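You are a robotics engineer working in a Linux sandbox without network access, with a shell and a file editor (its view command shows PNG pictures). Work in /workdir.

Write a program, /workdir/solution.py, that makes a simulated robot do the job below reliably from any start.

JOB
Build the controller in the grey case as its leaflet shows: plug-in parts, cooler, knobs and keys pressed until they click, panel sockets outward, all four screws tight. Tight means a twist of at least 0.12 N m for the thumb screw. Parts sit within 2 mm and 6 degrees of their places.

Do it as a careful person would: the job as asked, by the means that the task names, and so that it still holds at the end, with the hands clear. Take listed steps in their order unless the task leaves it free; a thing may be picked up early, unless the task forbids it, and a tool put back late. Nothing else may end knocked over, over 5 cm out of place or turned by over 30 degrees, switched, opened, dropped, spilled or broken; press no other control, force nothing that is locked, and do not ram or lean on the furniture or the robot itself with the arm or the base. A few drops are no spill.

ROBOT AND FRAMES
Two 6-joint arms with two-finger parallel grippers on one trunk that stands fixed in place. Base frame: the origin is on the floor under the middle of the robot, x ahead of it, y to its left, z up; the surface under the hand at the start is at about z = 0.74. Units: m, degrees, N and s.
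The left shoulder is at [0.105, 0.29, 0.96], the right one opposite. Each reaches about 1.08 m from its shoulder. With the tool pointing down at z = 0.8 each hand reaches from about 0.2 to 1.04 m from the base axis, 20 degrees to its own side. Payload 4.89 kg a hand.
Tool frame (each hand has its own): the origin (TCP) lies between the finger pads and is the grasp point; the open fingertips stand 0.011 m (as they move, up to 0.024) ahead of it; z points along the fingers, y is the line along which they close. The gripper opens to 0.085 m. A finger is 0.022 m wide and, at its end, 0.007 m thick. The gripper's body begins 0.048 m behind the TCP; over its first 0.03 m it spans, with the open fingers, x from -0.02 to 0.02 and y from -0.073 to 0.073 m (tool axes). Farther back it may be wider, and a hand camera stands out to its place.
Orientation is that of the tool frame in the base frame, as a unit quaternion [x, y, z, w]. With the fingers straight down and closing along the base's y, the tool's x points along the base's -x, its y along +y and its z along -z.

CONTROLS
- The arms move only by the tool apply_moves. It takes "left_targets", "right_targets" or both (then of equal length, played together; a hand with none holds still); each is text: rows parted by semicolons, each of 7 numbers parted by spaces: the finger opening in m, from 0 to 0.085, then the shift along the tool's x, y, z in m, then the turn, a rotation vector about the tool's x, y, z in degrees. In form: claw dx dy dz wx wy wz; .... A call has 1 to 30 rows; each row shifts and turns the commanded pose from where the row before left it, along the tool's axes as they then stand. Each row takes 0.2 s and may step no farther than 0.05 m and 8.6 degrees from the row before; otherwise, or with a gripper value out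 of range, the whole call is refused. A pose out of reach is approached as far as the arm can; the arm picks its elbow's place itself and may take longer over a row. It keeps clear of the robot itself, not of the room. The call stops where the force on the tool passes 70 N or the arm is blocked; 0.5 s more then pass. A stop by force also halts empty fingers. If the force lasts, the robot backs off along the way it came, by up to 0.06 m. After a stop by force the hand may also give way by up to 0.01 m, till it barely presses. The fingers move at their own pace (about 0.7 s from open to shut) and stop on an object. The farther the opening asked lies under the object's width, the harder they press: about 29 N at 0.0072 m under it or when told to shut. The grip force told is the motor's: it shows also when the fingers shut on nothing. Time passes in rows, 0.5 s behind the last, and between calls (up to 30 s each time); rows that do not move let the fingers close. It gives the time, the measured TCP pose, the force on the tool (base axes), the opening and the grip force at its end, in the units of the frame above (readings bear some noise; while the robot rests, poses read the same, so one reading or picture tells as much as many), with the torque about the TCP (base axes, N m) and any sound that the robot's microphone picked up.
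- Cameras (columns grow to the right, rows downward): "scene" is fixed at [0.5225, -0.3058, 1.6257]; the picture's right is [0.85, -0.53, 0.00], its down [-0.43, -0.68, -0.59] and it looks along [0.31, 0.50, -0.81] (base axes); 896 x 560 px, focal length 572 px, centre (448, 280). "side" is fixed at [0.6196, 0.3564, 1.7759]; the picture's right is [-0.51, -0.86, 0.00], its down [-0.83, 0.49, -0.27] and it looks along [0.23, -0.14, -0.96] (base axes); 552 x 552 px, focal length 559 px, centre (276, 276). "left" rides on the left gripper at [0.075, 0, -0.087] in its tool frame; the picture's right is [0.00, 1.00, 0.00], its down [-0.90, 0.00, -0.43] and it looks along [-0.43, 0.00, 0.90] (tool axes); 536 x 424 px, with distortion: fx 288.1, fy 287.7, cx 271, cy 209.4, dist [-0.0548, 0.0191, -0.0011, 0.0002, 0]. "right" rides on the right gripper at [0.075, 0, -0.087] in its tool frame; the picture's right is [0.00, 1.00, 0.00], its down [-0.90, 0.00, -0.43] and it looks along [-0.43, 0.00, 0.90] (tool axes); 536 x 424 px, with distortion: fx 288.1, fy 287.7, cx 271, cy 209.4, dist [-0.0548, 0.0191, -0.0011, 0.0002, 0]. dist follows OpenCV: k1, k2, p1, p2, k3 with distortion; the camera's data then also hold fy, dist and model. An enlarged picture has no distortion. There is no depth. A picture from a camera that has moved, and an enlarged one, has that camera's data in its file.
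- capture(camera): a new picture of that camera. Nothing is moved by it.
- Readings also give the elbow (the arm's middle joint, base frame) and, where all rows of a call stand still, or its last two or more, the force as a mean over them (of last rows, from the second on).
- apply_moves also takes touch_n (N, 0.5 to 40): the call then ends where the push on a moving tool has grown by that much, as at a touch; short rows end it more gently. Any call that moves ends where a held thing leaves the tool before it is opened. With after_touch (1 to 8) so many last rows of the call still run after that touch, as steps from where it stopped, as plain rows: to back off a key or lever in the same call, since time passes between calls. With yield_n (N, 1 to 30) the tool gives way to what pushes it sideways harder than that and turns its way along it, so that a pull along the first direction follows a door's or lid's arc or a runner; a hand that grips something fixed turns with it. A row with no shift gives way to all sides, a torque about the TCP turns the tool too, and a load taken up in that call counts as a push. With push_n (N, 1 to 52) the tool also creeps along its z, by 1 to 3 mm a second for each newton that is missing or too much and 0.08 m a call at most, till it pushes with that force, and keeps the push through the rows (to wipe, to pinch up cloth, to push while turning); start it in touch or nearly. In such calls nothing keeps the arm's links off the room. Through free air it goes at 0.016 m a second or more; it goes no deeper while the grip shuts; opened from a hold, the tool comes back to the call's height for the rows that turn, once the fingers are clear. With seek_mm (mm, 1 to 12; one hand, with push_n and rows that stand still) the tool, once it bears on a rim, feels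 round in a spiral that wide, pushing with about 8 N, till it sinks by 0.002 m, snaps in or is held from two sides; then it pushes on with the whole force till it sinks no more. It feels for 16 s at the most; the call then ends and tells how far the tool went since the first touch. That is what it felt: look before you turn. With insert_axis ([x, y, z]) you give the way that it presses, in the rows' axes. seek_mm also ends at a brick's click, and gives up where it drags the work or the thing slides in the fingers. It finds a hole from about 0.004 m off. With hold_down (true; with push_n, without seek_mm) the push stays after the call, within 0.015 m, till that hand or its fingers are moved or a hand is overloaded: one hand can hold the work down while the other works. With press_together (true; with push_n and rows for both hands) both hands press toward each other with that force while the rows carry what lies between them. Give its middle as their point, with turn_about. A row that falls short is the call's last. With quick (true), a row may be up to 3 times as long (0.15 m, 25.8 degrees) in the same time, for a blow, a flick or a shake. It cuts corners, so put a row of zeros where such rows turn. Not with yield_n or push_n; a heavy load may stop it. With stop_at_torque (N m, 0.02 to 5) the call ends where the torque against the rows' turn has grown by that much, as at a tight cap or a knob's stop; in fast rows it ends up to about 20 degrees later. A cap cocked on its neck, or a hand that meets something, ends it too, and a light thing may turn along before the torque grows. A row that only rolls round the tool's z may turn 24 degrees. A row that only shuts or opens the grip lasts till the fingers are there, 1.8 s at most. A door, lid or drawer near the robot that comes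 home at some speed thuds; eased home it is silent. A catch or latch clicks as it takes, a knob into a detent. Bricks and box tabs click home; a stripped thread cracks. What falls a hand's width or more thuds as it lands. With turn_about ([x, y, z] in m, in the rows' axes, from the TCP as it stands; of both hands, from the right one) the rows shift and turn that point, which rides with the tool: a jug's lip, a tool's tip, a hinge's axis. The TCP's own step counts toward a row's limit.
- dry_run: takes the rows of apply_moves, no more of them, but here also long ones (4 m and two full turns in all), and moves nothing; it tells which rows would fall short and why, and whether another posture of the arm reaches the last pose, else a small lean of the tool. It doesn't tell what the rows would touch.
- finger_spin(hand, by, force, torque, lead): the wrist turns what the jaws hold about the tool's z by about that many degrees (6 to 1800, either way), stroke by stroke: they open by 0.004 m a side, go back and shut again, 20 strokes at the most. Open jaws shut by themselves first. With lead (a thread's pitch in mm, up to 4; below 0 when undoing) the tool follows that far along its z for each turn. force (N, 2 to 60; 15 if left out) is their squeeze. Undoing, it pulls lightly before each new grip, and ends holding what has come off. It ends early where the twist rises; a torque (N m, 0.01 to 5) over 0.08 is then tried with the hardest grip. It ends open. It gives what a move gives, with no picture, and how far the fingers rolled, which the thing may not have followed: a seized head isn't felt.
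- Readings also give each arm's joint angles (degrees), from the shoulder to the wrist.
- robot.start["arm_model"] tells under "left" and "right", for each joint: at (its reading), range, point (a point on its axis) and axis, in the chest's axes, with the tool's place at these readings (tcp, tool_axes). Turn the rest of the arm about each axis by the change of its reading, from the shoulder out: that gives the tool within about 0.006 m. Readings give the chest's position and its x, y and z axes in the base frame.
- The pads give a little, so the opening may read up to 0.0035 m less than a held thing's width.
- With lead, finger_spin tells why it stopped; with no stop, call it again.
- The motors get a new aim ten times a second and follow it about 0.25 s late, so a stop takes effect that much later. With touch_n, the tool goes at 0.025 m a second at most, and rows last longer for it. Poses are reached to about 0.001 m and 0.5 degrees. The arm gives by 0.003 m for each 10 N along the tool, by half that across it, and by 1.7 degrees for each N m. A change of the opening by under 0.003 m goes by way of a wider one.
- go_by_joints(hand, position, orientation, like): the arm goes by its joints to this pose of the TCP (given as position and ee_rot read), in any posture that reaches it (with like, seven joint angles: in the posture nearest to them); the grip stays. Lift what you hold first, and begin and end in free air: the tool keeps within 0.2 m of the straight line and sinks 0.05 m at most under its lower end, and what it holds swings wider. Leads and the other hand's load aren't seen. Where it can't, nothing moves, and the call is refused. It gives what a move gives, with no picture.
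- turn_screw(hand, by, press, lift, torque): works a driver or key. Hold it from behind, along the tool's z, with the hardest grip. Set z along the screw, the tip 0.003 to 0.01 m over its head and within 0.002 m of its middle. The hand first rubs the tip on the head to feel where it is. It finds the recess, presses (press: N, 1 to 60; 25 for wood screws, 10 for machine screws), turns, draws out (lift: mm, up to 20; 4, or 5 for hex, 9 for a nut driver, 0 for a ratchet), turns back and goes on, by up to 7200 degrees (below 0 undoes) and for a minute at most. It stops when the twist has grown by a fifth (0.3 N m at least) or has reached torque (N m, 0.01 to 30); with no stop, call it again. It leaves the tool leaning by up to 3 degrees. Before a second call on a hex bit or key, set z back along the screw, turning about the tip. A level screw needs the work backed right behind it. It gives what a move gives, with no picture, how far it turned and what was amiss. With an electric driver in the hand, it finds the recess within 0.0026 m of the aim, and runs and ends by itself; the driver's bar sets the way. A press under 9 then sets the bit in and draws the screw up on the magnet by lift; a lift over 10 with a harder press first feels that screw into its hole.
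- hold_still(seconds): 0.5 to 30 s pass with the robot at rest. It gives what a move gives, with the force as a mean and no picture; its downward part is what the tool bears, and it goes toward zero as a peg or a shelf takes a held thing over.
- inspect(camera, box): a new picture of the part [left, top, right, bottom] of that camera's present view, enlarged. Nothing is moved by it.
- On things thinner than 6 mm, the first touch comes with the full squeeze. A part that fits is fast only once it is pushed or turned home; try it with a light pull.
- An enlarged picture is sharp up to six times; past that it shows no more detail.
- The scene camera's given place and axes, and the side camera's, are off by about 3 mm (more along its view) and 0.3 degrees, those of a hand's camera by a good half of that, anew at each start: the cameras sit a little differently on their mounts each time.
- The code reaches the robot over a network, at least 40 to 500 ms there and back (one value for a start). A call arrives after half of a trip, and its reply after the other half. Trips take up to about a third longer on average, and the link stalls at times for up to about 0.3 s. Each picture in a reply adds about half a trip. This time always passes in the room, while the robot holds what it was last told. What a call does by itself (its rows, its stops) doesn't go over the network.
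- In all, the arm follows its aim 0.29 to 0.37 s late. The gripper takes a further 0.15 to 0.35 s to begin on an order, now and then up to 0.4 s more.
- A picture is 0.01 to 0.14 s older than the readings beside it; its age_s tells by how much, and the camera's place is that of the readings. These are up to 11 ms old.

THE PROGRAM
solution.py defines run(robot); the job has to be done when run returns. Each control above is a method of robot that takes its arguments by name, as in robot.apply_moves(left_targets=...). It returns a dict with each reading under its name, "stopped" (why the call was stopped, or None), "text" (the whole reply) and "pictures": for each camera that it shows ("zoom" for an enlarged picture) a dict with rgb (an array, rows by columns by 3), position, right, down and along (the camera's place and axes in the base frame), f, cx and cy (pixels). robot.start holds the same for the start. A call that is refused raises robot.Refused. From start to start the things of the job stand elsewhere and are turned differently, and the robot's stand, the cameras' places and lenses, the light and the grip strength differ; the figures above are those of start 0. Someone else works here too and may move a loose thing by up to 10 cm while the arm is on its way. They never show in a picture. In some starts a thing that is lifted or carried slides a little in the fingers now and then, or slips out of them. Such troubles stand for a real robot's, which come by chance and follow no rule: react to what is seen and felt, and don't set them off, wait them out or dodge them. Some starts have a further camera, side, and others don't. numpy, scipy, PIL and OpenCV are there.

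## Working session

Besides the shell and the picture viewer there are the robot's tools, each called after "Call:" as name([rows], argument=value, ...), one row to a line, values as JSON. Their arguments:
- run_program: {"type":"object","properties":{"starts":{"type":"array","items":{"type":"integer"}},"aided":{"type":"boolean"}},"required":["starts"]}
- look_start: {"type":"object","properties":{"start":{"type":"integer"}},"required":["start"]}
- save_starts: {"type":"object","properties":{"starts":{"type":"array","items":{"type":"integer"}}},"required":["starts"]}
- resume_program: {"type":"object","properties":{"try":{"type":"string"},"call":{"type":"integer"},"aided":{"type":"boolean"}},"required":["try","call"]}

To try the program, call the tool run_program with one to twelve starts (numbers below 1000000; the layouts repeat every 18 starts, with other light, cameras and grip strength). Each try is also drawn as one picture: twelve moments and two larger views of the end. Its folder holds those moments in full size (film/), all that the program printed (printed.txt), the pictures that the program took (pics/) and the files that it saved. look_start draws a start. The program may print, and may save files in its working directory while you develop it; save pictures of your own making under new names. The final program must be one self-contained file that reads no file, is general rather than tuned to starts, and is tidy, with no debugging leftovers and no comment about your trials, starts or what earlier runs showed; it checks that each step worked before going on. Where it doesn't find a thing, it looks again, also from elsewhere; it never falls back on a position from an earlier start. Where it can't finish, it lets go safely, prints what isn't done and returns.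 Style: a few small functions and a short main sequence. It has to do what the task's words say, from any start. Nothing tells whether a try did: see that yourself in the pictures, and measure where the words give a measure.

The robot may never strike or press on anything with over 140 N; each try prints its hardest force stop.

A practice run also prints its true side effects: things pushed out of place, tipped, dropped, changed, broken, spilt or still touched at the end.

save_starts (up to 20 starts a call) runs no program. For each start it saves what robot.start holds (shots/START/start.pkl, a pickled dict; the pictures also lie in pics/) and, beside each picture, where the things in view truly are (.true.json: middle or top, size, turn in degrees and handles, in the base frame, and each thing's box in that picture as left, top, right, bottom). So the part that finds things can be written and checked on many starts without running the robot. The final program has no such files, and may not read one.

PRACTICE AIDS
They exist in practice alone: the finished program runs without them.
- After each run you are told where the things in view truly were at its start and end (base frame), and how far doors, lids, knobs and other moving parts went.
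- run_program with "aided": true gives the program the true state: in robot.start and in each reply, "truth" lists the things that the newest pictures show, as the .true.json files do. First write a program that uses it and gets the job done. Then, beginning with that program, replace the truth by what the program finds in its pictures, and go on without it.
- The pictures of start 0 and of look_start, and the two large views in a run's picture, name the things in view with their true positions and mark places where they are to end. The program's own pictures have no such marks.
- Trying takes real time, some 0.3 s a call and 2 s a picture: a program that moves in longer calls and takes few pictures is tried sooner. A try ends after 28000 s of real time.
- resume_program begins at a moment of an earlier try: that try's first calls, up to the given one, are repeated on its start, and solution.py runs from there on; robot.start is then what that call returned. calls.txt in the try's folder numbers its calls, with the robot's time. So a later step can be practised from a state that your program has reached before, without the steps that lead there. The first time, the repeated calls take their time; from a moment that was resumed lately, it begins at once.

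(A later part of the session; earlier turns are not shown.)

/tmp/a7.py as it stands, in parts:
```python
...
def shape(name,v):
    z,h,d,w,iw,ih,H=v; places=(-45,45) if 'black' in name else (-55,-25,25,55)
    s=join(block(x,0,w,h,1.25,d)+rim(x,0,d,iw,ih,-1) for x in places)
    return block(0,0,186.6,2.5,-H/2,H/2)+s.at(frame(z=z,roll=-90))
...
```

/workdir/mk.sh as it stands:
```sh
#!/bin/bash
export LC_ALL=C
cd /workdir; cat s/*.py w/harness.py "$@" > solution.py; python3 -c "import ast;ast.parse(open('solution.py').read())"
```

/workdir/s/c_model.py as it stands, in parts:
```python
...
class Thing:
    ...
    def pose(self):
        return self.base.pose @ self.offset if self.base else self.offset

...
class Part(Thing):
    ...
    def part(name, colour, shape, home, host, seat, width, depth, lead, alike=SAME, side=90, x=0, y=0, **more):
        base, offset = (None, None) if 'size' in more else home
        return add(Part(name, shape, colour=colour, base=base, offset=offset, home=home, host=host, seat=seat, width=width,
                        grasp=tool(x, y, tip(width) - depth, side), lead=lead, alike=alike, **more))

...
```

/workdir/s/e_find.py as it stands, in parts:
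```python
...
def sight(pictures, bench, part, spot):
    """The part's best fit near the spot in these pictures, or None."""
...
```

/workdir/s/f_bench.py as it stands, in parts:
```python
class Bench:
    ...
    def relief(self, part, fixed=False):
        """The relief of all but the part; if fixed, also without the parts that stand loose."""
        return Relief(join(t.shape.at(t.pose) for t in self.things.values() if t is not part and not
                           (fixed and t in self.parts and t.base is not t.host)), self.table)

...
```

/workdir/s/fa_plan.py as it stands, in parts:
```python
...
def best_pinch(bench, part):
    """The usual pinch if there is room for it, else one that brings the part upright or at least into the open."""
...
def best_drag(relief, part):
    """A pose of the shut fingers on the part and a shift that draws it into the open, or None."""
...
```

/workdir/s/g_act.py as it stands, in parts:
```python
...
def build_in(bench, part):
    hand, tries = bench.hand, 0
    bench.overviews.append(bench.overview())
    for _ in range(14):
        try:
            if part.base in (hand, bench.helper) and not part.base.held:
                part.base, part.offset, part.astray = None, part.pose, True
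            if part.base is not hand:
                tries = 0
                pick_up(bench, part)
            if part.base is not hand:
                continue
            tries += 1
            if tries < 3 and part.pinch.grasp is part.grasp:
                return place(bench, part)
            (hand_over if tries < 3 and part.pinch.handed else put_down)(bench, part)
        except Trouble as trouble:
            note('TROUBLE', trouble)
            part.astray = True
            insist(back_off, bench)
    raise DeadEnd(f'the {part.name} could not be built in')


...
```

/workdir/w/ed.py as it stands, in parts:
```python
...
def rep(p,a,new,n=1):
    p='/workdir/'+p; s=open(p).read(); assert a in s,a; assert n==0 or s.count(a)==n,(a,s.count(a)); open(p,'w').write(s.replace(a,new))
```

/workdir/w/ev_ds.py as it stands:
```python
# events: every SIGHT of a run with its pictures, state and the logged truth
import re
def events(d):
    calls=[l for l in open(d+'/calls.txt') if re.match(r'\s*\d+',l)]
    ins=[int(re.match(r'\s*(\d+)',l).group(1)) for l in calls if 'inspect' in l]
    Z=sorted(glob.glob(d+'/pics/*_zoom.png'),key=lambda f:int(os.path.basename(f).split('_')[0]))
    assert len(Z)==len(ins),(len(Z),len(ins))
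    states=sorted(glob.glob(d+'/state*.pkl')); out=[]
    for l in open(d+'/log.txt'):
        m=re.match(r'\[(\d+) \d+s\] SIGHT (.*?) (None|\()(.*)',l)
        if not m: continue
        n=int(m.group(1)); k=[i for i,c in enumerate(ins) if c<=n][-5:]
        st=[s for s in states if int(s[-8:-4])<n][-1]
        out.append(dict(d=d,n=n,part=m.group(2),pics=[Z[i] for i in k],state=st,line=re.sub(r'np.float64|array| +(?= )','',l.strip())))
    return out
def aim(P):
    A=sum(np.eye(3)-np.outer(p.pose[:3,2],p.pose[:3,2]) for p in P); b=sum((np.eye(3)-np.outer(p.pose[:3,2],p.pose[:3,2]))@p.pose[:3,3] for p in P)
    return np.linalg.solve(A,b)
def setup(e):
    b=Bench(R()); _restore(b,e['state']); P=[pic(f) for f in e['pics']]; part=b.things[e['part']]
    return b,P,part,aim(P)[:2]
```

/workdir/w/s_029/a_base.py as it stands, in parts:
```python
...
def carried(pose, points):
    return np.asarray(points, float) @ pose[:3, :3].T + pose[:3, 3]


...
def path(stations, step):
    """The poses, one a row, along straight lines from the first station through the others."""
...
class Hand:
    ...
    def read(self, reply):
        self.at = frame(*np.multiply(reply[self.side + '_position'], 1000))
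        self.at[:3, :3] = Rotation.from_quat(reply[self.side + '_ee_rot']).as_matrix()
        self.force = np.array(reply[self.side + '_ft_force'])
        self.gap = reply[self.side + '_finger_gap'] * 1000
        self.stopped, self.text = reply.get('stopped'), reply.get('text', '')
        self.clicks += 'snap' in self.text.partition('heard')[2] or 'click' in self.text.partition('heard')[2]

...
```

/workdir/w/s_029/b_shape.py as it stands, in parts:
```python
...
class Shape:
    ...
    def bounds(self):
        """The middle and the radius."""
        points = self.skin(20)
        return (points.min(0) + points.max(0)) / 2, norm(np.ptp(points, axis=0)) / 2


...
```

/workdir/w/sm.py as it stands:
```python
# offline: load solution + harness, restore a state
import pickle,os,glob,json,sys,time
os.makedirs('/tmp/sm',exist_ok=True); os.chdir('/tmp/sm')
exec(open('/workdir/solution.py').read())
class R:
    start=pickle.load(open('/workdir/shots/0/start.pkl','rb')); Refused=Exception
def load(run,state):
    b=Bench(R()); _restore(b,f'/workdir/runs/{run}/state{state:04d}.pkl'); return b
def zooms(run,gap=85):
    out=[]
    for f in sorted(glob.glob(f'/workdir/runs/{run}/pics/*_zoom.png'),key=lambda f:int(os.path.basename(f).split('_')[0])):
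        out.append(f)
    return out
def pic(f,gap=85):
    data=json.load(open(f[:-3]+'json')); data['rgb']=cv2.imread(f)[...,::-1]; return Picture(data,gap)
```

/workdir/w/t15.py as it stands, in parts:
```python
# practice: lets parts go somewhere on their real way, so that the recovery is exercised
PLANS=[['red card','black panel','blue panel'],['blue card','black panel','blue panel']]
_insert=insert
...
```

```bash
cd /workdir; cat > /tmp/a10.py <<'E'
exec(open('/workdir/w/sm.py').read()); exec(open('/workdir/w/ev_ds.py').read())
def note(*a): pass
Z=zooms('031_start81'); P=[pic(f) for f in Z[4:9]]; b=load('030_start81',344); part=b.things['black panel']; spot=aim(P)[:2]; print(spot)
f=sight(P,b,part,spot); part.offset=f.pose; print(f.share,carried(f.pose,part.shape.bounds()[0]))
p=best_pinch(b,part); print(p and (p.width,p.opening,p.worth,(part.pose@p.grasp).round(2)))
if not p: print(best_drag(b.relief(part),part))
# where does the leaflet stand?
E
python3 /tmp/a10.py; cat > /tmp/a11.py <<'E'
exec(open('/workdir/w/sm.py').read())
ims=[]
for s in range(18):
    f=f'/workdir/shots/{s}/start.pkl'
    if not os.path.exists(f): continue
    st=pickle.load(open(f,'rb')); d=st['pictures']['scene']
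    X,Y=np.meshgrid(np.arange(900,1200,2.),np.arange(650,-300,-2.)); pts=np.stack([X,Y,X*0+740],-1)/1000-d['position']
    z=pts@d['along']; u=pts@d['right']/z*d['f']+d['cx']; v=pts@d['down']/z*d['f']+d['cy']
    im=cv2.remap(np.asarray(d['rgb'],np.uint8),u.astype(np.float32),v.astype(np.float32),cv2.INTER_LINEAR); im[:,60]=(255,0,0); ims.append(im[:,20:130])
cv2.imwrite('/tmp/v.jpg',np.hstack(ims)[...,::-1])
E
python3 /tmp/a11.py
```

```text
[868.88 146.46]Traceback (most recent call last):
  File "/tmp/a10.py", line 4, in <module>
    f=sight(P,b,part,spot); part.offset=f.pose; print(f.share,carried(f.pose,part.shape.bounds()[0]))
                                        ^^^^^^
AttributeError: 'NoneType' object has no attribute 'pose'
```

View /tmp/v.jpg

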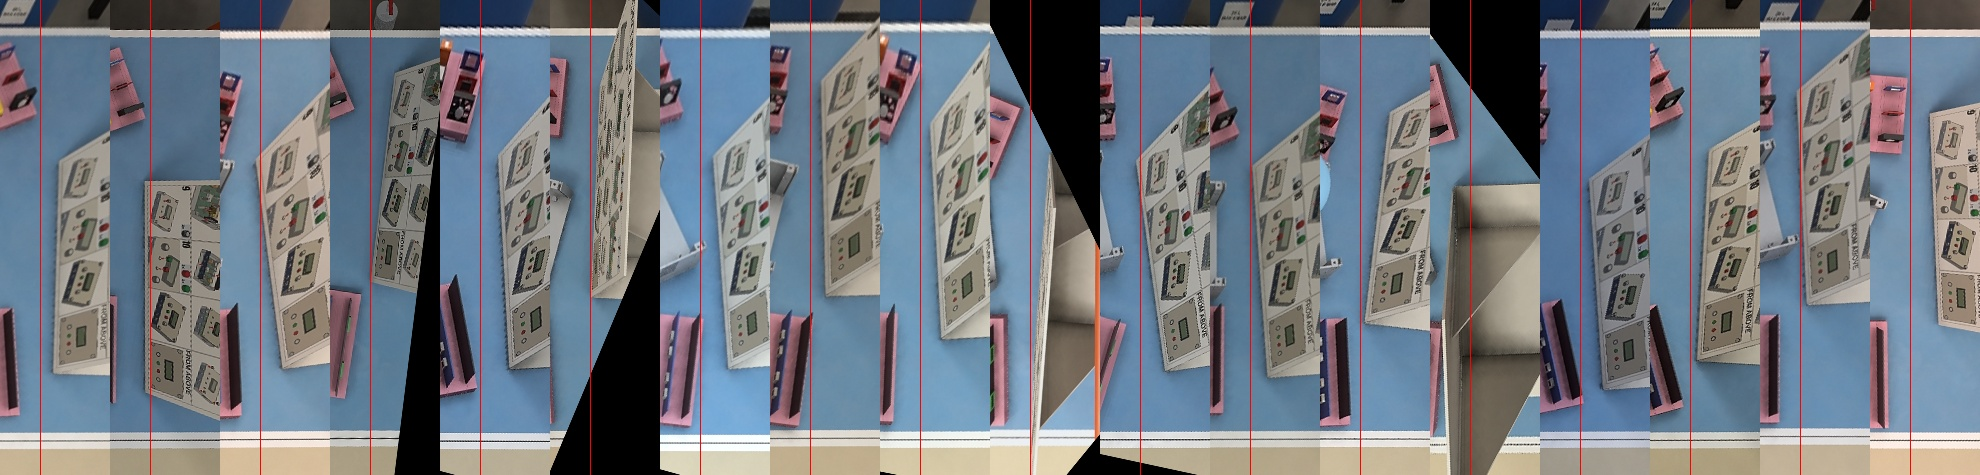

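```bash
cd /workdir; ls runs/031_start81/pics | sort -n | tail -50 | tr '\n' ' ' | cut -c1-300; grep inspect runs/031_start81/calls.txt | head -3; grep -c . runs/031_start81/calls.txt; sed -i 's/P=\[pic(f) for f in Z\[4:9\]\]/k=[i for i in range(len(Z)-5) if norm(aim([pic(f) for f in Z[i:i+5]])[:2]-(975,160))<25 and i>=len(Z)-40][0]; P=[pic(f) for f in Z[k:k+5]]/' /tmp/a10.py; python3 /tmp/a10.py
```

```text
420_zoom.json 420_zoom.png 422_zoom.json 422_zoom.png 425_zoom.json 425_zoom.png 427_zoom.json 427_zoom.png 429_zoom.json 429_zoom.png 432_zoom.json 432_zoom.png 434_zoom.json 434_zoom.png 436_zoom.json 436_zoom.png 439_zoom.json 439_zoom.png 441_zoom.json 441_zoom.png 444_zoom.json 444_zoom.png 446
3 5.7 s inspect
5 9.4 s inspect
7 12.8 s inspect
421Traceback (most recent call last):
  File "/tmp/a10.py", line 3, in <module>
    Z=zooms('031_start81'); k=[i for i in range(len(Z)-5) if norm(aim([pic(f) for f in Z[i:i+5]])[:2]-(975,160))<25 and i>=len(Z)-40][0]; P=[pic(f) for f in Z[k:k+5]]; b=load('030_start81',344); part=b.things['black panel']; spot=aim(P)[:2]; print(spot)
                              ~~~~~~~~~~~~~~~~~~~~~~~~~~~~~~~~~~~~~~~~~~~~~~~~~~~~~~~~~~~~~~~~~~~~~~~~~~~~~~~~~~~~~~~~~~~~~~~~~~~~~~~^^^
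IndexError: list index out of range
```

```bash
cd /workdir; python3 - <<'E'
s=open('/tmp/a10.py').read()
a=s.index('k=[i for'); b=s.index("b=load(")
s=s[:a]+"P=[pic(f) for f in Z[-35:-30]]; "+s[b:]
open('/tmp/a10.py','w').write(s)
E
python3 /tmp/a10.py
```

```text
[781.39 117.71]Traceback (most recent call last):
  File "/tmp/a10.py", line 4, in <module>
    f=sight(P,b,part,spot); part.offset=f.pose; print(f.share,carried(f.pose,part.shape.bounds()[0]))
                                        ^^^^^^
AttributeError: 'NoneType' object has no attribute 'pose'
```

```bash
cd /workdir; ls runs/031_start81/loc*; grep -n "SIGHT" runs/031_start81/log.txt | cut -c1-60; python3 - <<'E'
exec(open('/workdir/w/sm.py').read()); exec(open('/workdir/w/ev_ds.py').read())
Z=zooms('031_start81'); print([(i-len(Z),pic(Z[i]).pose[:3,3].round().tolist()) for i in range(len(Z)-38,len(Z)-20)])
E
```

```text
runs/031_start81/loc0022.jpg
runs/031_start81/loc0033.jpg
runs/031_start81/loc0044.jpg
runs/031_start81/loc0055.jpg
runs/031_start81/loc0066.jpg
runs/031_start81/loc0077.jpg
93:[22 946s] SIGHT black panel (0.41, 1071, array([991.6 , 1
131:[22 946s] SIGHT black panel None None
180:[33 1003s] SIGHT black panel None None
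228:[44 1053s] SIGHT black panel None None
276:[55 1102s] SIGHT black panel None None
324:[66 1154s] SIGHT black panel None None
372:[77 1207s] SIGHT black panel None None
[(-38, [773.0, 38.0, 986.0]), (-37, [801.0, -97.0, 995.0]), (-36, [922.0, -10.0, 1034.0]), (-35, [617.0, 150.0, 972.0]), (-34, [788.0, 199.0, 1215.0]), (-33, [789.0, 499.0, 1214.0]), (-32, [789.0, 499.0, 1214.0]), (-31, [790.0, 201.0, 1212.0]), (-30, [887.0, 209.0, 1041.0]), (-29, [954.0, 341.0, 983.0]), (-28, [772.0, 169.0, 972.0]), (-27, [879.0, 22.0, 983.0]), (-26, [986.0, 129.0, 1020.0]), (-25, [813.0, 28.0, 1054.0]), (-24, [901.0, 134.0, 995.0]), (-23, [779.0, -35.0, 986.0]), (-22, [758.0, -148.0, 995.0]), (-21, [884.0, -74.0, 1034.0])]
```

```bash
cd /workdir; sed -i 's/Z\[-35:-30\]/Z[-30:-25]/' /tmp/a10.py; python3 /tmp/a10.py
```

```text
[896.86 175.43]Traceback (most recent call last):
  File "/tmp/a10.py", line 4, in <module>
    f=sight(P,b,part,spot); part.offset=f.pose; print(f.share,carried(f.pose,part.shape.bounds()[0]))
                                        ^^^^^^
AttributeError: 'NoneType' object has no attribute 'pose'
```

```bash
cd /workdir; sed -i 's/spot=aim(P)\[:2\]/spot=np.array([963.,159])/' /tmp/a10.py; python3 /tmp/a10.py
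```

```text
[963. 159.]
0.9058093626621545 [1008.94  160.7   743.69]
None
(array([[  -0.75,    0.5 ,    0.43, 1001.03],
       [   0.43,    0.87,   -0.25,  200.5 ],
       [  -0.5 ,   -0.  ,   -0.87,  773.71],
       [   0.  ,    0.  ,    0.  ,    1.  ]]), array([-79.38,  -9.94,   0.  ]))
```

Call:
resume_program(try="030_start81", call=344, aided=true)

```text
start 81: the program ran to its end; ended at 2836 s after 711 calls; force stops 0; side effects: none; picture: runs/032_start81/film.png
truly, at the start (base frame, m): controller case middle [0.875, 0.166, 0.764], turned -84.0 degrees; main board middle [0.668, 0.39, 0.78], turned -79.0 degrees; case fan middle [0.936, 0.326, 0.763], turned -112.0 degrees; input panel middle [0.917, -0.088, 0.764], turned -89.0 degrees; output panel middle [0.961, -0.087, 0.764], turned -89.0 degrees; controller cover middle [0.696, -0.116, 0.764], turned -105.0 degrees; plug-in relay middle [0.922, 0.435, 0.761], turned -22.0 degrees; power brick middle [0.904, 0.391, 0.759], turned -112.0 degrees; radio card middle [0.972, 0.415, 0.761], turned -112.0 degrees; input card middle [0.954, 0.371, 0.761], turned 68.0 degrees; backup battery middle [0.886, 0.346, 0.762], turned -112.0 degrees; processor cooler middle [0.864, 0.448, 0.764], turned -112.0 degrees; key cap middle [0.845, 0.4, 0.759], turned -112.0 degrees; key cap middle [0.83, 0.365, 0.759], turned -112.0 degrees; thumb screw middle [0.867, -0.001, 0.754], turned -89.0 degrees; thumb screw middle [0.867, -0.035, 0.754], turned -89.0 degrees
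truly, at the end (base frame, m): controller case middle [0.674, 0.039, 0.764], turned -92.0 degrees; main board middle [0.675, 0.039, 0.777], turned -92.0 degrees; case fan middle [0.914, 0.328, 0.763], turned -112.0 degrees; input panel middle [0.918, -0.09, 0.764], turned -90.0 degrees; output panel middle [1.01, 0.16, 0.744], turned -83.0 degrees; controller cover middle [0.711, -0.169, 0.764], turned -90.0 degrees; plug-in relay middle [0.899, 0.437, 0.761], turned -22.0 degrees; power brick middle [0.88, 0.392, 0.759], turned -112.0 degrees; radio card middle [0.949, 0.417, 0.761], turned -112.0 degrees; input card middle [0.837, 0.324, 0.754], turned -114.0 degrees; backup battery middle [0.863, 0.347, 0.762], turned -112.0 degrees; processor cooler middle [0.842, 0.449, 0.764], turned -112.0 degrees; key cap middle [0.822, 0.401, 0.759], turned -112.0 degrees; key cap middle [0.808, 0.365, 0.759], turned -112.0 degrees; thumb screw middle [0.869, -0.003, 0.754], turned -90.0 degrees; thumb screw middle [0.869, -0.037, 0.754], turned -90.0 degrees
Stopped: the board could not be built in. Not built in: board, battery, power brick, relay, red card, blue card, fan, cooler, black panel, blue panel, cover, screw 1, screw 2, screw 3, screw 4, left knob, right knob, red key, green key
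```

```bash
cd /workdir; w/ev2 032_start81 | cut -c1-110 | head -32
```

```text
33 TROUBLE the board is not where it was
(none x2) 73 SIGHT board 0.94 1893 679 33.91 774 0 main board 2.9 0
75 plan 679 33.93 752 1.0 30 678 -1.0 684 150 753 1.0 -1.0
109 TROUBLE the board does not sit right
127 SIGHT board 0.94 1913 679 34.08 774 0 main board 2.5 0
129 plan 679 34.1 753 1.0 30 678 -1.0 684 150 753 1.0 -1.0
157 TROUBLE the board does not sit right
175 SIGHT board 0.94 1911 679 33.75 774 0 main board 2.5 0
177 plan 679 33.76 753 1.0 30 678 -1.0 684 150 753 1.0 -1.0
206 TROUBLE the board does not sit right
224 SIGHT board 0.94 1908 679 33.43 774 0 main board 2.8 0
226 plan 679 33.44 753 1.0 30 678 -1.0 684 150 753 1.0 -1.0
257 TROUBLE the board does not sit right
275 SIGHT board 0.94 1910 678 33.59 774 0 main board 2.7 0
277 plan 678 33.6 753 1.0 30 678 -1.0 684 150 753 1.0 -1.0
309 TROUBLE the board does not sit right
327 SIGHT board 0.94 1915 676 36.52 774 0 main board 2.7 0
329 plan 676 36.54 753 1.0 30 679 -1.0 684 150 753 1.0 -1.0
359 TROUBLE the board does not sit right
377 SIGHT board 0.94 1918 676 36.05 774 0 main board 3.1 0
379 plan 676 36.07 752 1.0 30 678 -1.0 684 150 753 1.0 -1.0
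410 TROUBLE the board does not sit right
428 SIGHT board 0.93 1919 676 35.71 774 0 main board 2.8 0
430 plan 676 35.72 752 1.0 30 679 -1.0 684 150 753 1.0 -1.0
462 TROUBLE the board does not sit right
480 SIGHT board 0.93 1921 676 36.57 774 0 main board 2.9 0
482 plan 676 36.58 752 1.0 30 679 -1.0 684 150 753 1.0 -1.0
506 TROUBLE the board does not sit right
524 SIGHT board 0.94 1916 676 35.82 774 0 main board 2.5 0
526 plan 676 35.82 753 1.0 30 679 -1.0 684 150 753 1.0 -1.0
554 TROUBLE the board does not sit right
572 SIGHT board 0.94 1916 676 36.38 774 0 main board 3.1 0
```

```bash
cd /workdir; ./mk.sh w/t16.py; tail -3 solution.py
```

```text
def test(robot):
    import os
    b=Bench(robot); _restore(b,'/workdir/runs/030_start81/state0344.pkl'); build_in(b,b.things['black panel'])
```

Call:
resume_program(try="030_start81", call=344, aided=true)

```text
start 81: the program ran to its end; ended at 1576 s after 220 calls; force stops 0; side effects: none; picture: runs/033_start81/film.png
truly, at the start (base frame, m): controller case middle [0.875, 0.166, 0.764], turned -84.0 degrees; main board middle [0.668, 0.39, 0.78], turned -79.0 degrees; case fan middle [0.936, 0.326, 0.763], turned -112.0 degrees; input panel middle [0.917, -0.088, 0.764], turned -89.0 degrees; output panel middle [0.961, -0.087, 0.764], turned -89.0 degrees; controller cover middle [0.696, -0.116, 0.764], turned -105.0 degrees; plug-in relay middle [0.922, 0.435, 0.761], turned -22.0 degrees; power brick middle [0.904, 0.391, 0.759], turned -112.0 degrees; radio card middle [0.972, 0.415, 0.761], turned -112.0 degrees; input card middle [0.954, 0.371, 0.761], turned 68.0 degrees; backup battery middle [0.886, 0.346, 0.762], turned -112.0 degrees; processor cooler middle [0.864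, 0.448, 0.764], turned -112.0 degrees; key cap middle [0.845, 0.4, 0.759], turned -112.0 degrees; key cap middle [0.83, 0.365, 0.759], turned -112.0 degrees; thumb screw middle [0.867, -0.001, 0.754], turned -89.0 degrees; thumb screw middle [0.867, -0.035, 0.754], turned -89.0 degrees
truly, at the end (base frame, m): controller case middle [0.685, 0.15, 0.764], turned -91.0 degrees; main board middle [0.685, 0.15, 0.777], turned -90.0 degrees; case fan middle [0.914, 0.328, 0.763], turned -112.0 degrees; input panel middle [0.918, -0.09, 0.764], turned -90.0 degrees; output panel middle [0.758, 0.149, 0.767], turned -91.0 degrees; controller cover middle [0.696, -0.116, 0.764], turned -105.0 degrees; plug-in relay middle [0.899, 0.437, 0.761], turned -22.0 degrees; power brick middle [0.88, 0.392, 0.759], turned -112.0 degrees; radio card middle [0.949, 0.417, 0.761], turned -112.0 degrees; input card middle [0.837, 0.324, 0.754], turned -114.0 degrees; backup battery middle [0.863, 0.347, 0.762], turned -112.0 degrees; processor cooler middle [0.842, 0.449, 0.764], turned -112.0 degrees; key cap middle [0.822, 0.401, 0.759], turned -112.0 degrees; key cap middle [0.808, 0.365, 0.759], turned -112.0 degrees; thumb screw middle [0.869, -0.003, 0.754], turned -90.0 degrees; thumb screw middle [0.869, -0.037, 0.754], turned -90.0 degrees
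```

```bash
cd /workdir; w/ev2 033_start81 | cut -c1-110 | head -24
```

```text
22 SIGHT black panel 0.89 1777 1008 160 743 89 output panel 1.4 90
24 plan 987 158 741 0.01 None
24 drag 1000 200 773 -79.38 -9.93 0. 
44 SIGHT black panel 0.91 1921 931 148 743 90 output panel 0.9 90
46 plan 910 147 741 0.01 42 43 -1.0 handed
52 TROUBLE the fingers did not get the part as they should
71 SIGHT black panel 0.92 1921 932 147 743 90 output panel 0.7 90
73 plan 911 146 741 0.0 42 39 -1.0 handed
79 TROUBLE the fingers did not get the part as they should
98 SIGHT black panel 0.91 1921 933 147 743 90 output panel 1.0 90
100 plan 912 146 741 0.0 42 35 -1.0 handed
111 TROUBLE the fingers did not get the part as they should
130 SIGHT black panel 0.92 1921 933 147 743 90 output panel 1.2 90
132 plan 912 146 741 0.0 13 35 -1.0 handed
145 == hand_over black panel
164 SIGHT black panel 0.9 1815 751 72.08 959 70 output panel 1.2 70
176 SIGHT black panel 0.85 1548 750 71.87 956 1 output panel 1.4 1
220 real 613
```

```bash
cd /workdir; W=150 w/lg 033_start81 50 52 | grep -v "fit"; W=150 w/lg 033_start81 77 79 | grep -v "\] e \|fit"; for r in runs/02[5-9]* runs/03[03]*; do grep -h "plan .*(4[0-9], \|plan .*(1[013], \|TROUBLE\|== hand_over\|== put_down\|== place" $r/log.txt | grep -A1 "plan .*\(None\|handed\)" | grep -v "^--" | sed -E 's/.*plan \[[^]]*\] //; s/np.float64//g; s/\[[0-9]+ [0-9]+s\] //' | cut -c1-40 | paste - - | sed "s|^|$(basename $r | cut -c1-3,10-) |"; done | grep -v "^... *$" | head -60
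```

```text
[50 1084s] . 10 {'touch_n': 4} [928.9 180.5 761.1] f [0.2 -1.1 -0.1] g 50.7/0
[50 1084s] e [-0.17 1.03 0.76 -0.01 -0.09 0.36] 10
[51 1088s] . 1 [930.1 180.3 766.3] f [-0.9 1.2 11.2] g 12.7/43
[51 1088s] e [0.08 -0.13 -4.45 0.15 -0.25 0.36] 1
[52 1090s] . 1 [930. 180.4 766.4] f [-0.2 0.8 -0.2] g 50.7/0
[52 1090s] e [-0.02 -0.03 -4.55 0.23 -0.33 0.19] 1
[52 1090s] TROUBLE the fingers did not get the part as they should
[77 1189s] . 10 {'touch_n': 4} [930.6 179.1 761.7] f [0.2 -0.3 0.2] g 51.2/0
[78 1192s] . 1 [931. 179.2 766.7] f [1. -1.1 8.1] g 12.5/45
[79 1194s] . 1 [931. 179.3 766.7] f [0.8 0.2 0.5] g 50.8/0
[79 1194s] TROUBLE the fingers did not get the part as they should
02539 0.01 (42, 49, (-1.0), None)	== hand_over blue panel
02637 0.08 (42, 49, (-1.0), None)	== hand_over blue panel
02638 -0.01 (42, 64, (-1.0), None)	== hand_over blue panel
02640 -0.01 (42, 57, (-1.0), None)	== hand_over blue panel
02865 -0.02 (42, 45, (-0.99), None)	TROUBLE the fingers did not get the part
02865 0.01 (42, 64, (-1.0), None)	== hand_over black panel
02865 0.0 (42, 33, (-0.94), None)	== hand_over black panel
02866 -0.01 (42, 64, (-1.0), None)	== hand_over blue panel
02867 0.11 (42, 64, (-0.99), None)	TROUBLE the fingers did not get the part
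02867 0.07 (42, 64, (-1.0), None)	TROUBLE the fingers did not get the part
02867 0.09 (42, 64, (-1.0), None)	TROUBLE the fingers did not get the part
02867 0.0 (42, 64, (-1.0), None)	== hand_over blue panel
02871 -0.01 (42, 64, (-1.0), None)	== hand_over black panel
02972 -0.0 (42, 64, (-1.0), None)	== hand_over black panel
02973 -0.01 (42, 35, (-0.94), None)	TROUBLE the fingers did not get the part
02973 0.01 (42, 64, (-1.0), None)	== hand_over black panel
02975 -0.01 (11, 38, (-1.0), None)	== hand_over black panel
02976 0.02 (42, 64, (-1.0), None)	TROUBLE the fingers did not get the part
02976 -0.0 (42, 64, (-1.0), None)	== hand_over blue panel
02977 -0.0 (42, 64, (-1.0), None)	== hand_over blue panel
02978 -0.01 (42, 64, (-1.0), None)	== hand_over blue panel
02978 0.09 (10, 1, (-0.76), None)	== hand_over blue panel
02978 -0.02 (10, 0, (-0.82), None)	== hand_over blue panel
02979 0.14 (11, 38, (-0.99), None)	== hand_over black panel
02979 -0.03 (11, 38, (-1.0), None)	== hand_over black panel
02979 -0.06 (42, 64, (-1.0), None)	TROUBLE the fingers did not get the part
02979 0.01 (11, 38, (-1.0), None)	== hand_over black panel
03080 -0.01 (11, 28, (-1.0), 'handed')	== hand_over black panel
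03080 -0.04 (11, 38, (-1.0), 'handed')	== hand_over black panel
03081 -0.01 (42, 64, (-1.0), 'handed')	TROUBLE the fingers did not get the part
03081 0.0 (42, 64, (-1.0), 'handed')	TROUBLE the part has slipped out of the 
03081 -0.01 (42, 64, (-1.0), 'handed')	== hand_over blue panel
03082 -0.01 (42, 33, (-0.91), 'handed')	== hand_over black panel
03083 -0.2 (42, 63, (-0.98), 'handed')	== hand_over black panel
03083 -0.17 (42, 61, (-0.97), 'handed')	== hand_over blue panel
03086 -0.12 (10, 42, (-0.99), 'handed')	TROUBLE the fingers did not get the part
03086 -0.12 (10, 42, (-0.99), 'handed')	TROUBLE the fingers did not get the part
03086 -0.11 (10, 42, (-0.99), 'handed')	TROUBLE the fingers did not get the part
03086 -0.01 (10, 42, (-1.0), 'handed')	TROUBLE the fingers did not get the part
03086 -0.01 (10, 32, (-1.0), 'handed')	TROUBLE the fingers did not get the part
03086 -0.01 (10, 20, (-1.0), 'handed')	TROUBLE the fingers did not get the part
03086 -0.01 (10, 42, (-1.0), 'handed')	TROUBLE the fingers did not get the part
03086 -0.02 (10, 42, (-1.0), 'handed')	TROUBLE the fingers did not get the part
03086 -0.02 (10, 42, (-1.0), 'handed')	== hand_over blue panel
03087 -0.0 (11, 28, (-1.0), 'handed')	== hand_over black panel
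03087 -0.0 (42, 39, (-0.97), 'handed')	== hand_over blue panel
03381 0.01 (42, 43, (-1.0), 'handed')	TROUBLE the fingers did not get the part
03381 0.0 (42, 39, (-1.0), 'handed')	TROUBLE the fingers did not get the part
03381 0.0 (42, 35, (-1.0), 'handed')	TROUBLE the fingers did not get the part
03381 0.0 (13, 35, (-1.0), 'handed')	== hand_over black panel
```

```bash
cd /workdir; sed -i 's/for _ in range(14):\n        try/X/' s/g_act.py; python3 - <<'E'
exec(open('/workdir/w/ed.py').read())
rep('s/g_act.py',"    for _ in range(14):\n        try:","    for _ in range(20):\n        try:")
s=open('/workdir/w/t15.py').read()
s=s.replace("PLANS=[['red card','black panel','blue panel'],['blue card','black panel','blue panel']]","PLANS=[['black panel','blue panel']]")
open('/workdir/w/t15.py','w').write(s)
E
cp -r s w/s_034; ./mk.sh w/t15.py; tail -2 solution.py | cut -c1-100
```

```text
    seed=int(abs(robot.start['left_position'][0]*1e6+robot.start['right_position'][1]*1e7+np.sum(rob
    _Log.todo=list(PLANS[seed%len(PLANS)]); _Log.all=list(_Log.todo); note('PLAN',_Log.todo); _run(r
```

Call:
run_program(starts=[88,89,90,91,92,93,94,95], aided=true)

```text
start 88: the program ran to its end; ended at 1140 s after 440 calls; force stops 0; side effects: none; picture: runs/034_start88/film.png
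truly, at the start (base frame, m): controller case middle [0.886, 0.206, 0.764], turned -76.0 degrees; main board middle [0.677, 0.465, 0.78], turned -77.0 degrees; case fan middle [0.92, 0.403, 0.763], turned -86.0 degrees; input panel middle [0.903, -0.099, 0.764], turned -90.0 degrees; output panel middle [0.947, -0.099, 0.764], turned -90.0 degrees; controller cover middle [0.68, -0.08, 0.764], turned -107.0 degrees; plug-in relay middle [0.861, 0.495, 0.761], turned 4.0 degrees; power brick middle [0.864, 0.447, 0.759], turned -86.0 degrees; radio card middle [0.914, 0.499, 0.761], turned -86.0 degrees; input card middle [0.917, 0.451, 0.761], turned 94.0 degrees; backup battery middle [0.867, 0.399, 0.762], turned -86.0 degrees; processor cooler middle [0.803, 0.482, 0.764], turned -86.0 degrees; key cap middle [0.806, 0.43, 0.759], turned -86.0 degrees; key cap middle [0.809, 0.392, 0.759], turned -86.0 degrees; thumb screw middle [0.854, -0.012, 0.754], turned -90.0 degrees; thumb screw middle [0.854, -0.046, 0.754], turned -90.0 degrees
truly, at the end (base frame, m): controller case middle [0.689, 0.206, 0.764], turned -90.0 degrees; main board middle [0.69, 0.207, 0.777], turned -90.0 degrees; case fan middle [0.92, 0.403, 0.763], turned -86.0 degrees; input panel middle [0.617, 0.207, 0.767], turned -90.0 degrees; output panel middle [0.762, 0.206, 0.767], turned -90.0 degrees; controller cover middle [0.68, -0.08, 0.764], turned -107.0 degrees; plug-in relay middle [0.861, 0.495, 0.761], turned 4.0 degrees; power brick middle [0.864, 0.447, 0.759], turned -86.0 degrees; radio card middle [0.914, 0.499, 0.761], turned -86.0 degrees; input card middle [0.917, 0.451, 0.761], turned 94.0 degrees; backup battery middle [0.867, 0.399, 0.762], turned -86.0 degrees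; processor cooler middle [0.803, 0.482, 0.764], turned -86.0 degrees; key cap middle [0.806, 0.43, 0.759], turned -86.0 degrees; key cap middle [0.809, 0.392, 0.759], turned -86.0 degrees; thumb screw middle [0.856, -0.01, 0.754], turned -91.0 degrees; thumb screw middle [0.856, -0.044, 0.754], turned -91.0 degrees

start 89: the program ran to its end; ended at 811 s after 362 calls; force stops 0; side effects: none; picture: runs/034_start89/film.png
truly, at the start (base frame, m): controller case middle [0.851, 0.182, 0.764], turned -112.0 degrees; main board middle [0.711, 0.428, 0.78], turned -78.0 degrees; case fan middle [0.97, 0.371, 0.763], turned -95.0 degrees; input panel middle [0.909, -0.095, 0.764], turned -89.0 degrees; output panel middle [0.953, -0.094, 0.764], turned -89.0 degrees; controller cover middle [0.7, -0.086, 0.764], turned -91.0 degrees; plug-in relay middle [0.924, 0.471, 0.761], turned -5.0 degrees; power brick middle [0.92, 0.423, 0.759], turned -95.0 degrees; radio card middle [0.978, 0.467, 0.761], turned -95.0 degrees; input card middle [0.974, 0.419, 0.761], turned 85.0 degrees; backup battery middle [0.916, 0.375, 0.762], turned -95.0 degrees; processor cooler middle [0.866, 0.466, 0.764], turned -95.0 degrees; key cap middle [0.861, 0.414, 0.759], turned -95.0 degrees; key cap middle [0.858, 0.376, 0.759], turned -95.0 degrees; thumb screw middle [0.859, -0.008, 0.754], turned -89.0 degrees; thumb screw middle [0.859, -0.042, 0.754], turned -89.0 degrees
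truly, at the end (base frame, m): controller case middle [0.68, 0.174, 0.764], turned -90.0 degrees; main board middle [0.68, 0.174, 0.777], turned -90.0 degrees; case fan middle [0.943, 0.372, 0.763], turned -94.0 degrees; input panel middle [0.607, 0.175, 0.767], turned -90.0 degrees; output panel middle [0.752, 0.173, 0.767], turned -90.0 degrees; controller cover middle [0.7, -0.086, 0.764], turned -91.0 degrees; plug-in relay middle [0.896, 0.471, 0.761], turned -4.0 degrees; power brick middle [0.891, 0.424, 0.759], turned -94.0 degrees; radio card middle [0.95, 0.468, 0.761], turned -94.0 degrees; input card middle [0.946, 0.42, 0.761], turned 86.0 degrees; backup battery middle [0.889, 0.375, 0.762], turned -94.0 degrees; processor cooler middle [0.838, 0.466, 0.764], turned -95.0 degrees; key cap middle [0.834, 0.414, 0.759], turned -94.0 degrees; key cap middle [0.832, 0.376, 0.759], turned -94.0 degrees; thumb screw middle [0.859, -0.005, 0.754], turned -89.0 degrees; thumb screw middle [0.859, -0.039, 0.754], turned -89.0 degrees

start 90: the program ran to its end; ended at 1277 s after 395 calls; force stops 0; side effects: none; picture: runs/034_start90/film.png
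truly, at the start (base frame, m): controller case middle [0.807, 0.179, 0.764], turned -112.0 degrees; main board middle [0.671, 0.461, 0.78], turned -91.0 degrees; case fan middle [0.971, 0.426, 0.763], turned -70.0 degrees; input panel middle [0.905, -0.078, 0.764], turned -87.0 degrees; output panel middle [0.948, -0.076, 0.764], turned -87.0 degrees; controller cover middle [0.704, -0.098, 0.764], turned -79.0 degrees; plug-in relay middle [0.887, 0.498, 0.761], turned 20.0 degrees; power brick middle [0.903, 0.453, 0.759], turned -70.0 degrees; radio card middle [0.937, 0.516, 0.761], turned -70.0 degrees; input card middle [0.954, 0.471, 0.761], turned 110.0 degrees; backup battery middle [0.92, 0.408, 0.762], turned -70.0 degrees; processor cooler middle [0.836, 0.468, 0.764], turned -70.0 degrees; key cap middle [0.854, 0.419, 0.759], turned -70.0 degrees; key cap middle [0.867, 0.384, 0.759], turned -70.0 degrees; thumb screw middle [0.851, 0.006, 0.754], turned -87.0 degrees; thumb screw middle [0.853, -0.028, 0.754], turned -87.0 degrees
truly, at the end (base frame, m): controller case middle [0.681, 0.196, 0.764], turned -90.0 degrees; main board middle [0.682, 0.196, 0.777], turned -90.0 degrees; case fan middle [0.948, 0.426, 0.763], turned -69.0 degrees; input panel middle [0.609, 0.196, 0.767], turned -90.0 degrees; output panel middle [1.009, 0.174, 0.744], turned -78.0 degrees; controller cover middle [0.704, -0.098, 0.764], turned -79.0 degrees; plug-in relay middle [0.864, 0.496, 0.761], turned 20.0 degrees; power brick middle [0.878, 0.452, 0.759], turned -70.0 degrees; radio card middle [0.914, 0.515, 0.761], turned -70.0 degrees; input card middle [0.931, 0.47, 0.761], turned 110.0 degrees; backup battery middle [0.897, 0.406, 0.762], turned -70.0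 degrees; processor cooler middle [0.813, 0.467, 0.764], turned -70.0 degrees; key cap middle [0.831, 0.418, 0.759], turned -69.0 degrees; key cap middle [0.845, 0.383, 0.759], turned -69.0 degrees; thumb screw middle [0.849, 0.009, 0.754], turned -86.0 degrees; thumb screw middle [0.851, -0.025, 0.754], turned -87.0 degrees
DEADEND the black panel is nowhere to be seen

start 91: the program ran to its end; ended at 908 s after 386 calls; force stops 0; side effects: none; picture: runs/034_start91/film.png
truly, at the start (base frame, m): controller case middle [0.808, 0.203, 0.764], turned -74.0 degrees; main board middle [0.701, 0.454, 0.78], turned -101.0 degrees; case fan middle [0.973, 0.428, 0.763], turned -70.0 degrees; input panel middle [0.889, -0.043, 0.764], turned -91.0 degrees; output panel middle [0.933, -0.043, 0.764], turned -91.0 degrees; controller cover middle [0.687, -0.07, 0.764], turned -79.0 degrees; plug-in relay middle [0.889, 0.5, 0.761], turned 20.0 degrees; power brick middle [0.906, 0.455, 0.759], turned -70.0 degrees; radio card middle [0.94, 0.518, 0.761], turned -70.0 degrees; input card middle [0.956, 0.473, 0.761], turned 110.0 degrees; backup battery middle [0.922, 0.41, 0.762], turned -70.0 degrees; processor cooler middle [0.838, 0.47, 0.764], turned -70.0 degrees; key cap middle [0.856, 0.422, 0.759], turned -70.0 degrees; key cap middle [0.869, 0.386, 0.759], turned -70.0 degrees; thumb screw middle [0.841, 0.045, 0.754], turned -91.0 degrees; thumb screw middle [0.841, 0.011, 0.754], turned -91.0 degrees
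truly, at the end (base frame, m): controller case middle [0.683, 0.203, 0.764], turned -89.0 degrees; main board middle [0.683, 0.202, 0.777], turned -89.0 degrees; case fan middle [0.949, 0.427, 0.763], turned -70.0 degrees; input panel middle [0.611, 0.201, 0.767], turned -89.0 degrees; output panel middle [0.755, 0.203, 0.767], turned -89.0 degrees; controller cover middle [0.687, -0.07, 0.764], turned -79.0 degrees; plug-in relay middle [0.866, 0.498, 0.761], turned 20.0 degrees; power brick middle [0.88, 0.454, 0.759], turned -70.0 degrees; radio card middle [0.916, 0.517, 0.761], turned -70.0 degrees; input card middle [0.932, 0.471, 0.761], turned 110.0 degrees; backup battery middle [0.897, 0.407, 0.762], turned -70.0 degrees; processor cooler middle [0.815, 0.469, 0.764], turned -71.0 degrees; key cap middle [0.832, 0.421, 0.759], turned -70.0 degrees; key cap middle [0.845, 0.385, 0.759], turned -70.0 degrees; thumb screw middle [0.842, 0.045, 0.754], turned -91.0 degrees; thumb screw middle [0.841, 0.011, 0.754], turned -91.0 degrees

start 92: the program ran to its end; ended at 643 s after 309 calls; force stops 0; side effects: none; picture: runs/034_start92/film.png
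truly, at the start (base frame, m): controller case middle [0.861, 0.184, 0.764], turned -97.0 degrees; main board middle [0.677, 0.459, 0.78], turned -66.0 degrees; case fan middle [0.928, 0.363, 0.763], turned -105.0 degrees; input panel middle [0.916, -0.084, 0.764], turned -88.0 degrees; output panel middle [0.959, -0.082, 0.764], turned -88.0 degrees; controller cover middle [0.723, -0.086, 0.764], turned -85.0 degrees; plug-in relay middle [0.9, 0.469, 0.761], turned -15.0 degrees; power brick middle [0.888, 0.423, 0.759], turned -105.0 degrees; radio card middle [0.952, 0.456, 0.761], turned -105.0 degrees; input card middle [0.94, 0.409, 0.761], turned 75.0 degrees; backup battery middle [0.876, 0.376, 0.762], turned -105.0 degrees; processor cooler middle [0.842, 0.474, 0.764], turned -105.0 degrees; key cap middle [0.828, 0.424, 0.759], turned -105.0 degrees; key cap middle [0.819, 0.387, 0.759], turned -105.0 degrees; thumb screw middle [0.864, 0.001, 0.754], turned -88.0 degrees; thumb screw middle [0.865, -0.033, 0.754], turned -88.0 degrees
truly, at the end (base frame, m): controller case middle [0.685, 0.192, 0.764], turned -90.0 degrees; main board middle [0.685, 0.193, 0.777], turned -90.0 degrees; case fan middle [0.925, 0.363, 0.763], turned -104.0 degrees; input panel middle [0.613, 0.193, 0.767], turned -90.0 degrees; output panel middle [0.758, 0.192, 0.767], turned -90.0 degrees; controller cover middle [0.723, -0.086, 0.764], turned -85.0 degrees; plug-in relay middle [0.896, 0.469, 0.761], turned -15.0 degrees; power brick middle [0.883, 0.423, 0.759], turned -105.0 degrees; radio card middle [0.949, 0.456, 0.761], turned -105.0 degrees; input card middle [0.936, 0.41, 0.761], turned 75.0 degrees; backup battery middle [0.872, 0.376, 0.762], turned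 -105.0 degrees; processor cooler middle [0.838, 0.475, 0.764], turned -105.0 degrees; key cap middle [0.825, 0.424, 0.759], turned -104.0 degrees; key cap middle [0.815, 0.388, 0.759], turned -104.0 degrees; thumb screw middle [0.863, 0.003, 0.754], turned -87.0 degrees; thumb screw middle [0.864, -0.031, 0.754], turned -88.0 degrees

start 93: the program ran to its end; ended at 3144 s after 895 calls; force stops 0; side effects: none; picture: runs/034_start93/film.png
truly, at the start (base frame, m): controller case middle [0.824, 0.205, 0.764], turned -89.0 degrees; main board middle [0.683, 0.474, 0.78], turned -86.0 degrees; case fan middle [0.956, 0.444, 0.763], turned -67.0 degrees; input panel middle [0.93, -0.032, 0.764], turned -99.0 degrees; output panel middle [0.973, -0.039, 0.764], turned -99.0 degrees; controller cover middle [0.722, -0.057, 0.764], turned -78.0 degrees; plug-in relay middle [0.869, 0.511, 0.761], turned 23.0 degrees; power brick middle [0.887, 0.467, 0.759], turned -67.0 degrees; radio card middle [0.918, 0.532, 0.761], turned -67.0 degrees; input card middle [0.937, 0.488, 0.761], turned 113.0 degrees; backup battery middle [0.906, 0.423, 0.762], turned -67.0 degrees; processor cooler middle [0.819, 0.479, 0.764], turned -67.0 degrees; key cap middle [0.84, 0.431, 0.759], turned -67.0 degrees; key cap middle [0.854, 0.396, 0.759], turned -67.0 degrees; thumb screw middle [0.895, 0.061, 0.754], turned -99.0 degrees; thumb screw middle [0.89, 0.028, 0.754], turned -99.0 degrees
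truly, at the end (base frame, m): controller case middle [0.681, 0.222, 0.764], turned -90.0 degrees; main board middle [0.681, 0.223, 0.777], turned -90.0 degrees; case fan middle [0.951, 0.443, 0.763], turned -67.0 degrees; input panel middle [0.609, 0.223, 0.767], turned -90.0 degrees; output panel middle [0.753, 0.223, 0.767], turned -90.0 degrees; controller cover middle [0.722, -0.057, 0.764], turned -78.0 degrees; plug-in relay middle [0.863, 0.511, 0.761], turned 23.0 degrees; power brick middle [0.881, 0.467, 0.759], turned -67.0 degrees; radio card middle [0.913, 0.532, 0.761], turned -67.0 degrees; input card middle [0.932, 0.488, 0.761], turned 113.0 degrees; backup battery middle [0.901, 0.422, 0.762], turned -67.0 degrees; processor cooler middle [0.814, 0.479, 0.764], turned -67.0 degrees; key cap middle [0.835, 0.431, 0.759], turned -67.0 degrees; key cap middle [0.85, 0.396, 0.759], turned -67.0 degrees; thumb screw middle [0.895, 0.063, 0.754], turned -95.0 degrees; thumb screw middle [0.889, 0.029, 0.754], turned -99.0 degrees

start 94: the program ran to its end; ended at 841 s after 347 calls; force stops 0; side effects: none; picture: runs/034_start94/film.png
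truly, at the start (base frame, m): controller case middle [0.816, 0.204, 0.764], turned -95.0 degrees; main board middle [0.67, 0.447, 0.78], turned -78.0 degrees; case fan middle [0.964, 0.394, 0.763], turned -103.0 degrees; input panel middle [0.925, -0.04, 0.764], turned -79.0 degrees; output panel middle [0.968, -0.031, 0.764], turned -79.0 degrees; controller cover middle [0.704, -0.088, 0.764], turned -75.0 degrees; plug-in relay middle [0.933, 0.5, 0.761], turned -13.0 degrees; power brick middle [0.923, 0.453, 0.759], turned -103.0 degrees; radio card middle [0.986, 0.488, 0.761], turned -103.0 degrees; input card middle [0.975, 0.441, 0.761], turned 77.0 degrees; backup battery middle [0.912, 0.406, 0.762], turned -103.0 degrees; processor cooler middle [0.875, 0.503, 0.764], turned -103.0 degrees; key cap middle [0.863, 0.452, 0.759], turned -103.0 degrees; key cap middle [0.854, 0.415, 0.759], turned -103.0 degrees; thumb screw middle [0.86, 0.036, 0.754], turned -79.0 degrees; thumb screw middle [0.867, 0.003, 0.754], turned -79.0 degrees
truly, at the end (base frame, m): controller case middle [0.682, 0.19, 0.764], turned -90.0 degrees; main board middle [0.681, 0.19, 0.777], turned -90.0 degrees; case fan middle [0.927, 0.393, 0.763], turned -103.0 degrees; input panel middle [0.609, 0.189, 0.767], turned -90.0 degrees; output panel middle [0.754, 0.19, 0.767], turned -90.0 degrees; controller cover middle [0.704, -0.088, 0.764], turned -75.0 degrees; plug-in relay middle [0.897, 0.498, 0.761], turned -14.0 degrees; power brick middle [0.884, 0.451, 0.759], turned -103.0 degrees; radio card middle [0.949, 0.486, 0.761], turned -103.0 degrees; input card middle [0.938, 0.439, 0.761], turned 77.0 degrees; backup battery middle [0.875, 0.404, 0.762], turned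 -104.0 degrees; processor cooler middle [0.839, 0.502, 0.764], turned -104.0 degrees; key cap middle [0.827, 0.452, 0.759], turned -103.0 degrees; key cap middle [0.819, 0.414, 0.759], turned -102.0 degrees; thumb screw middle [0.861, 0.039, 0.754], turned -80.0 degrees; thumb screw middle [0.867, 0.006, 0.754], turned -80.0 degrees

start 95: the program ran to its end; ended at 566 s after 229 calls; force stops 0; side effects: none; picture: runs/034_start95/film.png
truly, at the start (base frame, m): controller case middle [0.892, 0.187, 0.764], turned -105.0 degrees; main board middle [0.707, 0.425, 0.78], turned -81.0 degrees; case fan middle [0.941, 0.401, 0.763], turned -96.0 degrees; input panel middle [0.883, -0.095, 0.764], turned -87.0 degrees; output panel middle [0.927, -0.093, 0.764], turned -87.0 degrees; controller cover middle [0.688, -0.105, 0.764], turned -96.0 degrees; plug-in relay middle [0.897, 0.502, 0.761], turned -6.0 degrees; power brick middle [0.892, 0.454, 0.759], turned -96.0 degrees; radio card middle [0.951, 0.496, 0.761], turned -96.0 degrees; input card middle [0.946, 0.448, 0.761], turned 84.0 degrees; backup battery middle [0.888, 0.406, 0.762], turned -96.0 degrees; processor cooler middle [0.839, 0.498, 0.764], turned -96.0 degrees; key cap middle [0.833, 0.446, 0.759], turned -96.0 degrees; key cap middle [0.829, 0.408, 0.759], turned -96.0 degrees; thumb screw middle [0.829, -0.011, 0.754], turned -87.0 degrees; thumb screw middle [0.831, -0.045, 0.754], turned -87.0 degrees
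truly, at the end (base frame, m): controller case middle [0.682, 0.171, 0.764], turned -90.0 degrees; main board middle [0.682, 0.171, 0.777], turned -90.0 degrees; case fan middle [0.936, 0.401, 0.763], turned -96.0 degrees; input panel middle [0.693, 0.169, 0.765], turned -90.0 degrees; output panel middle [0.754, 0.172, 0.767], turned -90.0 degrees; controller cover middle [0.688, -0.105, 0.764], turned -96.0 degrees; plug-in relay middle [0.892, 0.502, 0.761], turned -6.0 degrees; power brick middle [0.885, 0.455, 0.759], turned -96.0 degrees; radio card middle [0.945, 0.497, 0.761], turned -96.0 degrees; input card middle [0.94, 0.449, 0.761], turned 84.0 degrees; backup battery middle [0.882, 0.407, 0.762], turned -96.0 degrees; processor cooler middle [0.833, 0.498, 0.764], turned -96.0 degrees; key cap middle [0.828, 0.446, 0.759], turned -96.0 degrees; key cap middle [0.824, 0.408, 0.759], turned -96.0 degrees; thumb screw middle [0.83, -0.013, 0.754], turned -87.0 degrees; thumb screw middle [0.832, -0.047, 0.754], turned -87.0 degrees
DEADEND the blue panel lies where the fingers cannot get it
```

```bash
cd /workdir; echo --90; w/ev2 034_start90 | sed -n '/DROP black/,/DEADEND/p' | cut -c1-100 | head; echo --95; w/ev2 034_start95 | sed -n '/DROP blue/,/DEADEND/p' | cut -c1-100; echo --93;  w/ev2 034_start93 | cut -c1-90 | grep -v SIGHT | head -70
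```

```text
--90
97 DROP black panel 2 8
(none x13) 247 DEADEND the black panel is nowhere to be seen
--95
185 DROP blue panel 6 10
203 SIGHT blue panel 0.77 840 653 169 765 98 controller case 28.9 0
214 SIGHT blue panel 0.91 1009 691 170 762 109 input panel 3.1 73
216 plan 712 170 758 -0.32 None
216 DEADEND the blue panel lies where the fingers cannot get it
--93
0 PLAN black panel blue panel
77 == slide panel pad
107 DROP black panel 7 8
127 plan 750 227 810 0.99 2 608 -0.99 928 159 785 1.0 -1.0
152 TROUBLE the black panel does not go into its place
167 TROUBLE the black panel does not go into its place
169 == put_down black panel
199 plan 932 129 758 -0.03 None
199 drag 909 133 787 -0.09 -120 -0. 
220 plan 891 56.86 755 0.03 42 46 -0.93 handed
230 == hand_over black panel
336 TROUBLE the part has slipped out of the fingers
356 plan 888 158 784 0.99 2 618 -0.99 889 159 785 1.0 -1.0
368 DROP blue panel 3 11
388 plan 800 192 739 -0.03 None
390 == slide panel pad
416 plan 801 192 740 0.01 None
416 drag 780 192 766 17.14 10.31 0. 
437 plan 816 202 739 -0.04 None
437 drag 795 201 766 -0.38 20. 0. 
458 plan 816 222 739 -0.03 None
458 drag 795 221 766 -0.36 20. 0. 
479 plan 815 241 739 -0.04 None
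479 drag 794 241 766 0.37 -20. -0. 
(none x2) 522 plan 816 209 740 -0.02 None
522 drag 795 208 766 -0.37 20. 0. 
(none x3) 587 plan 817 228 740 -0.01 None
587 drag 796 227 767 -0.38 20. 0. 
608 plan 816 261 739 -0.04 None
608 drag 795 261 766 0.35 -20. -0. 
629 plan 817 242 739 -0.04 None
629 drag 796 242 766 0.4 -20. -0. 
650 plan 817 222 739 -0.03 None
650 drag 796 222 766 -0.4 20. 0. 
671 plan 817 241 739 -0.04 None
671 drag 796 241 766 0.4 -20. -0. 
692 plan 817 224 739 -0.03 None
692 drag 796 224 766 -0.37 20. 0. 
713 plan 817 243 739 -0.04 None
713 drag 796 242 766 0.39 -20. -0. 
734 plan 817 224 739 -0.04 None
734 drag 796 224 766 -0.4 20. 0. 
(none x2) 777 plan 819 230 740 -0.02 None
777 drag 798 229 766 -0.39 20. 0. 
798 plan 818 262 739 -0.04 None
798 drag 797 262 766 0.39 -20. -0. 
819 plan 819 244 739 -0.04 13 25 -0.97 handed
828 == hand_over blue panel
895 real 3437
```

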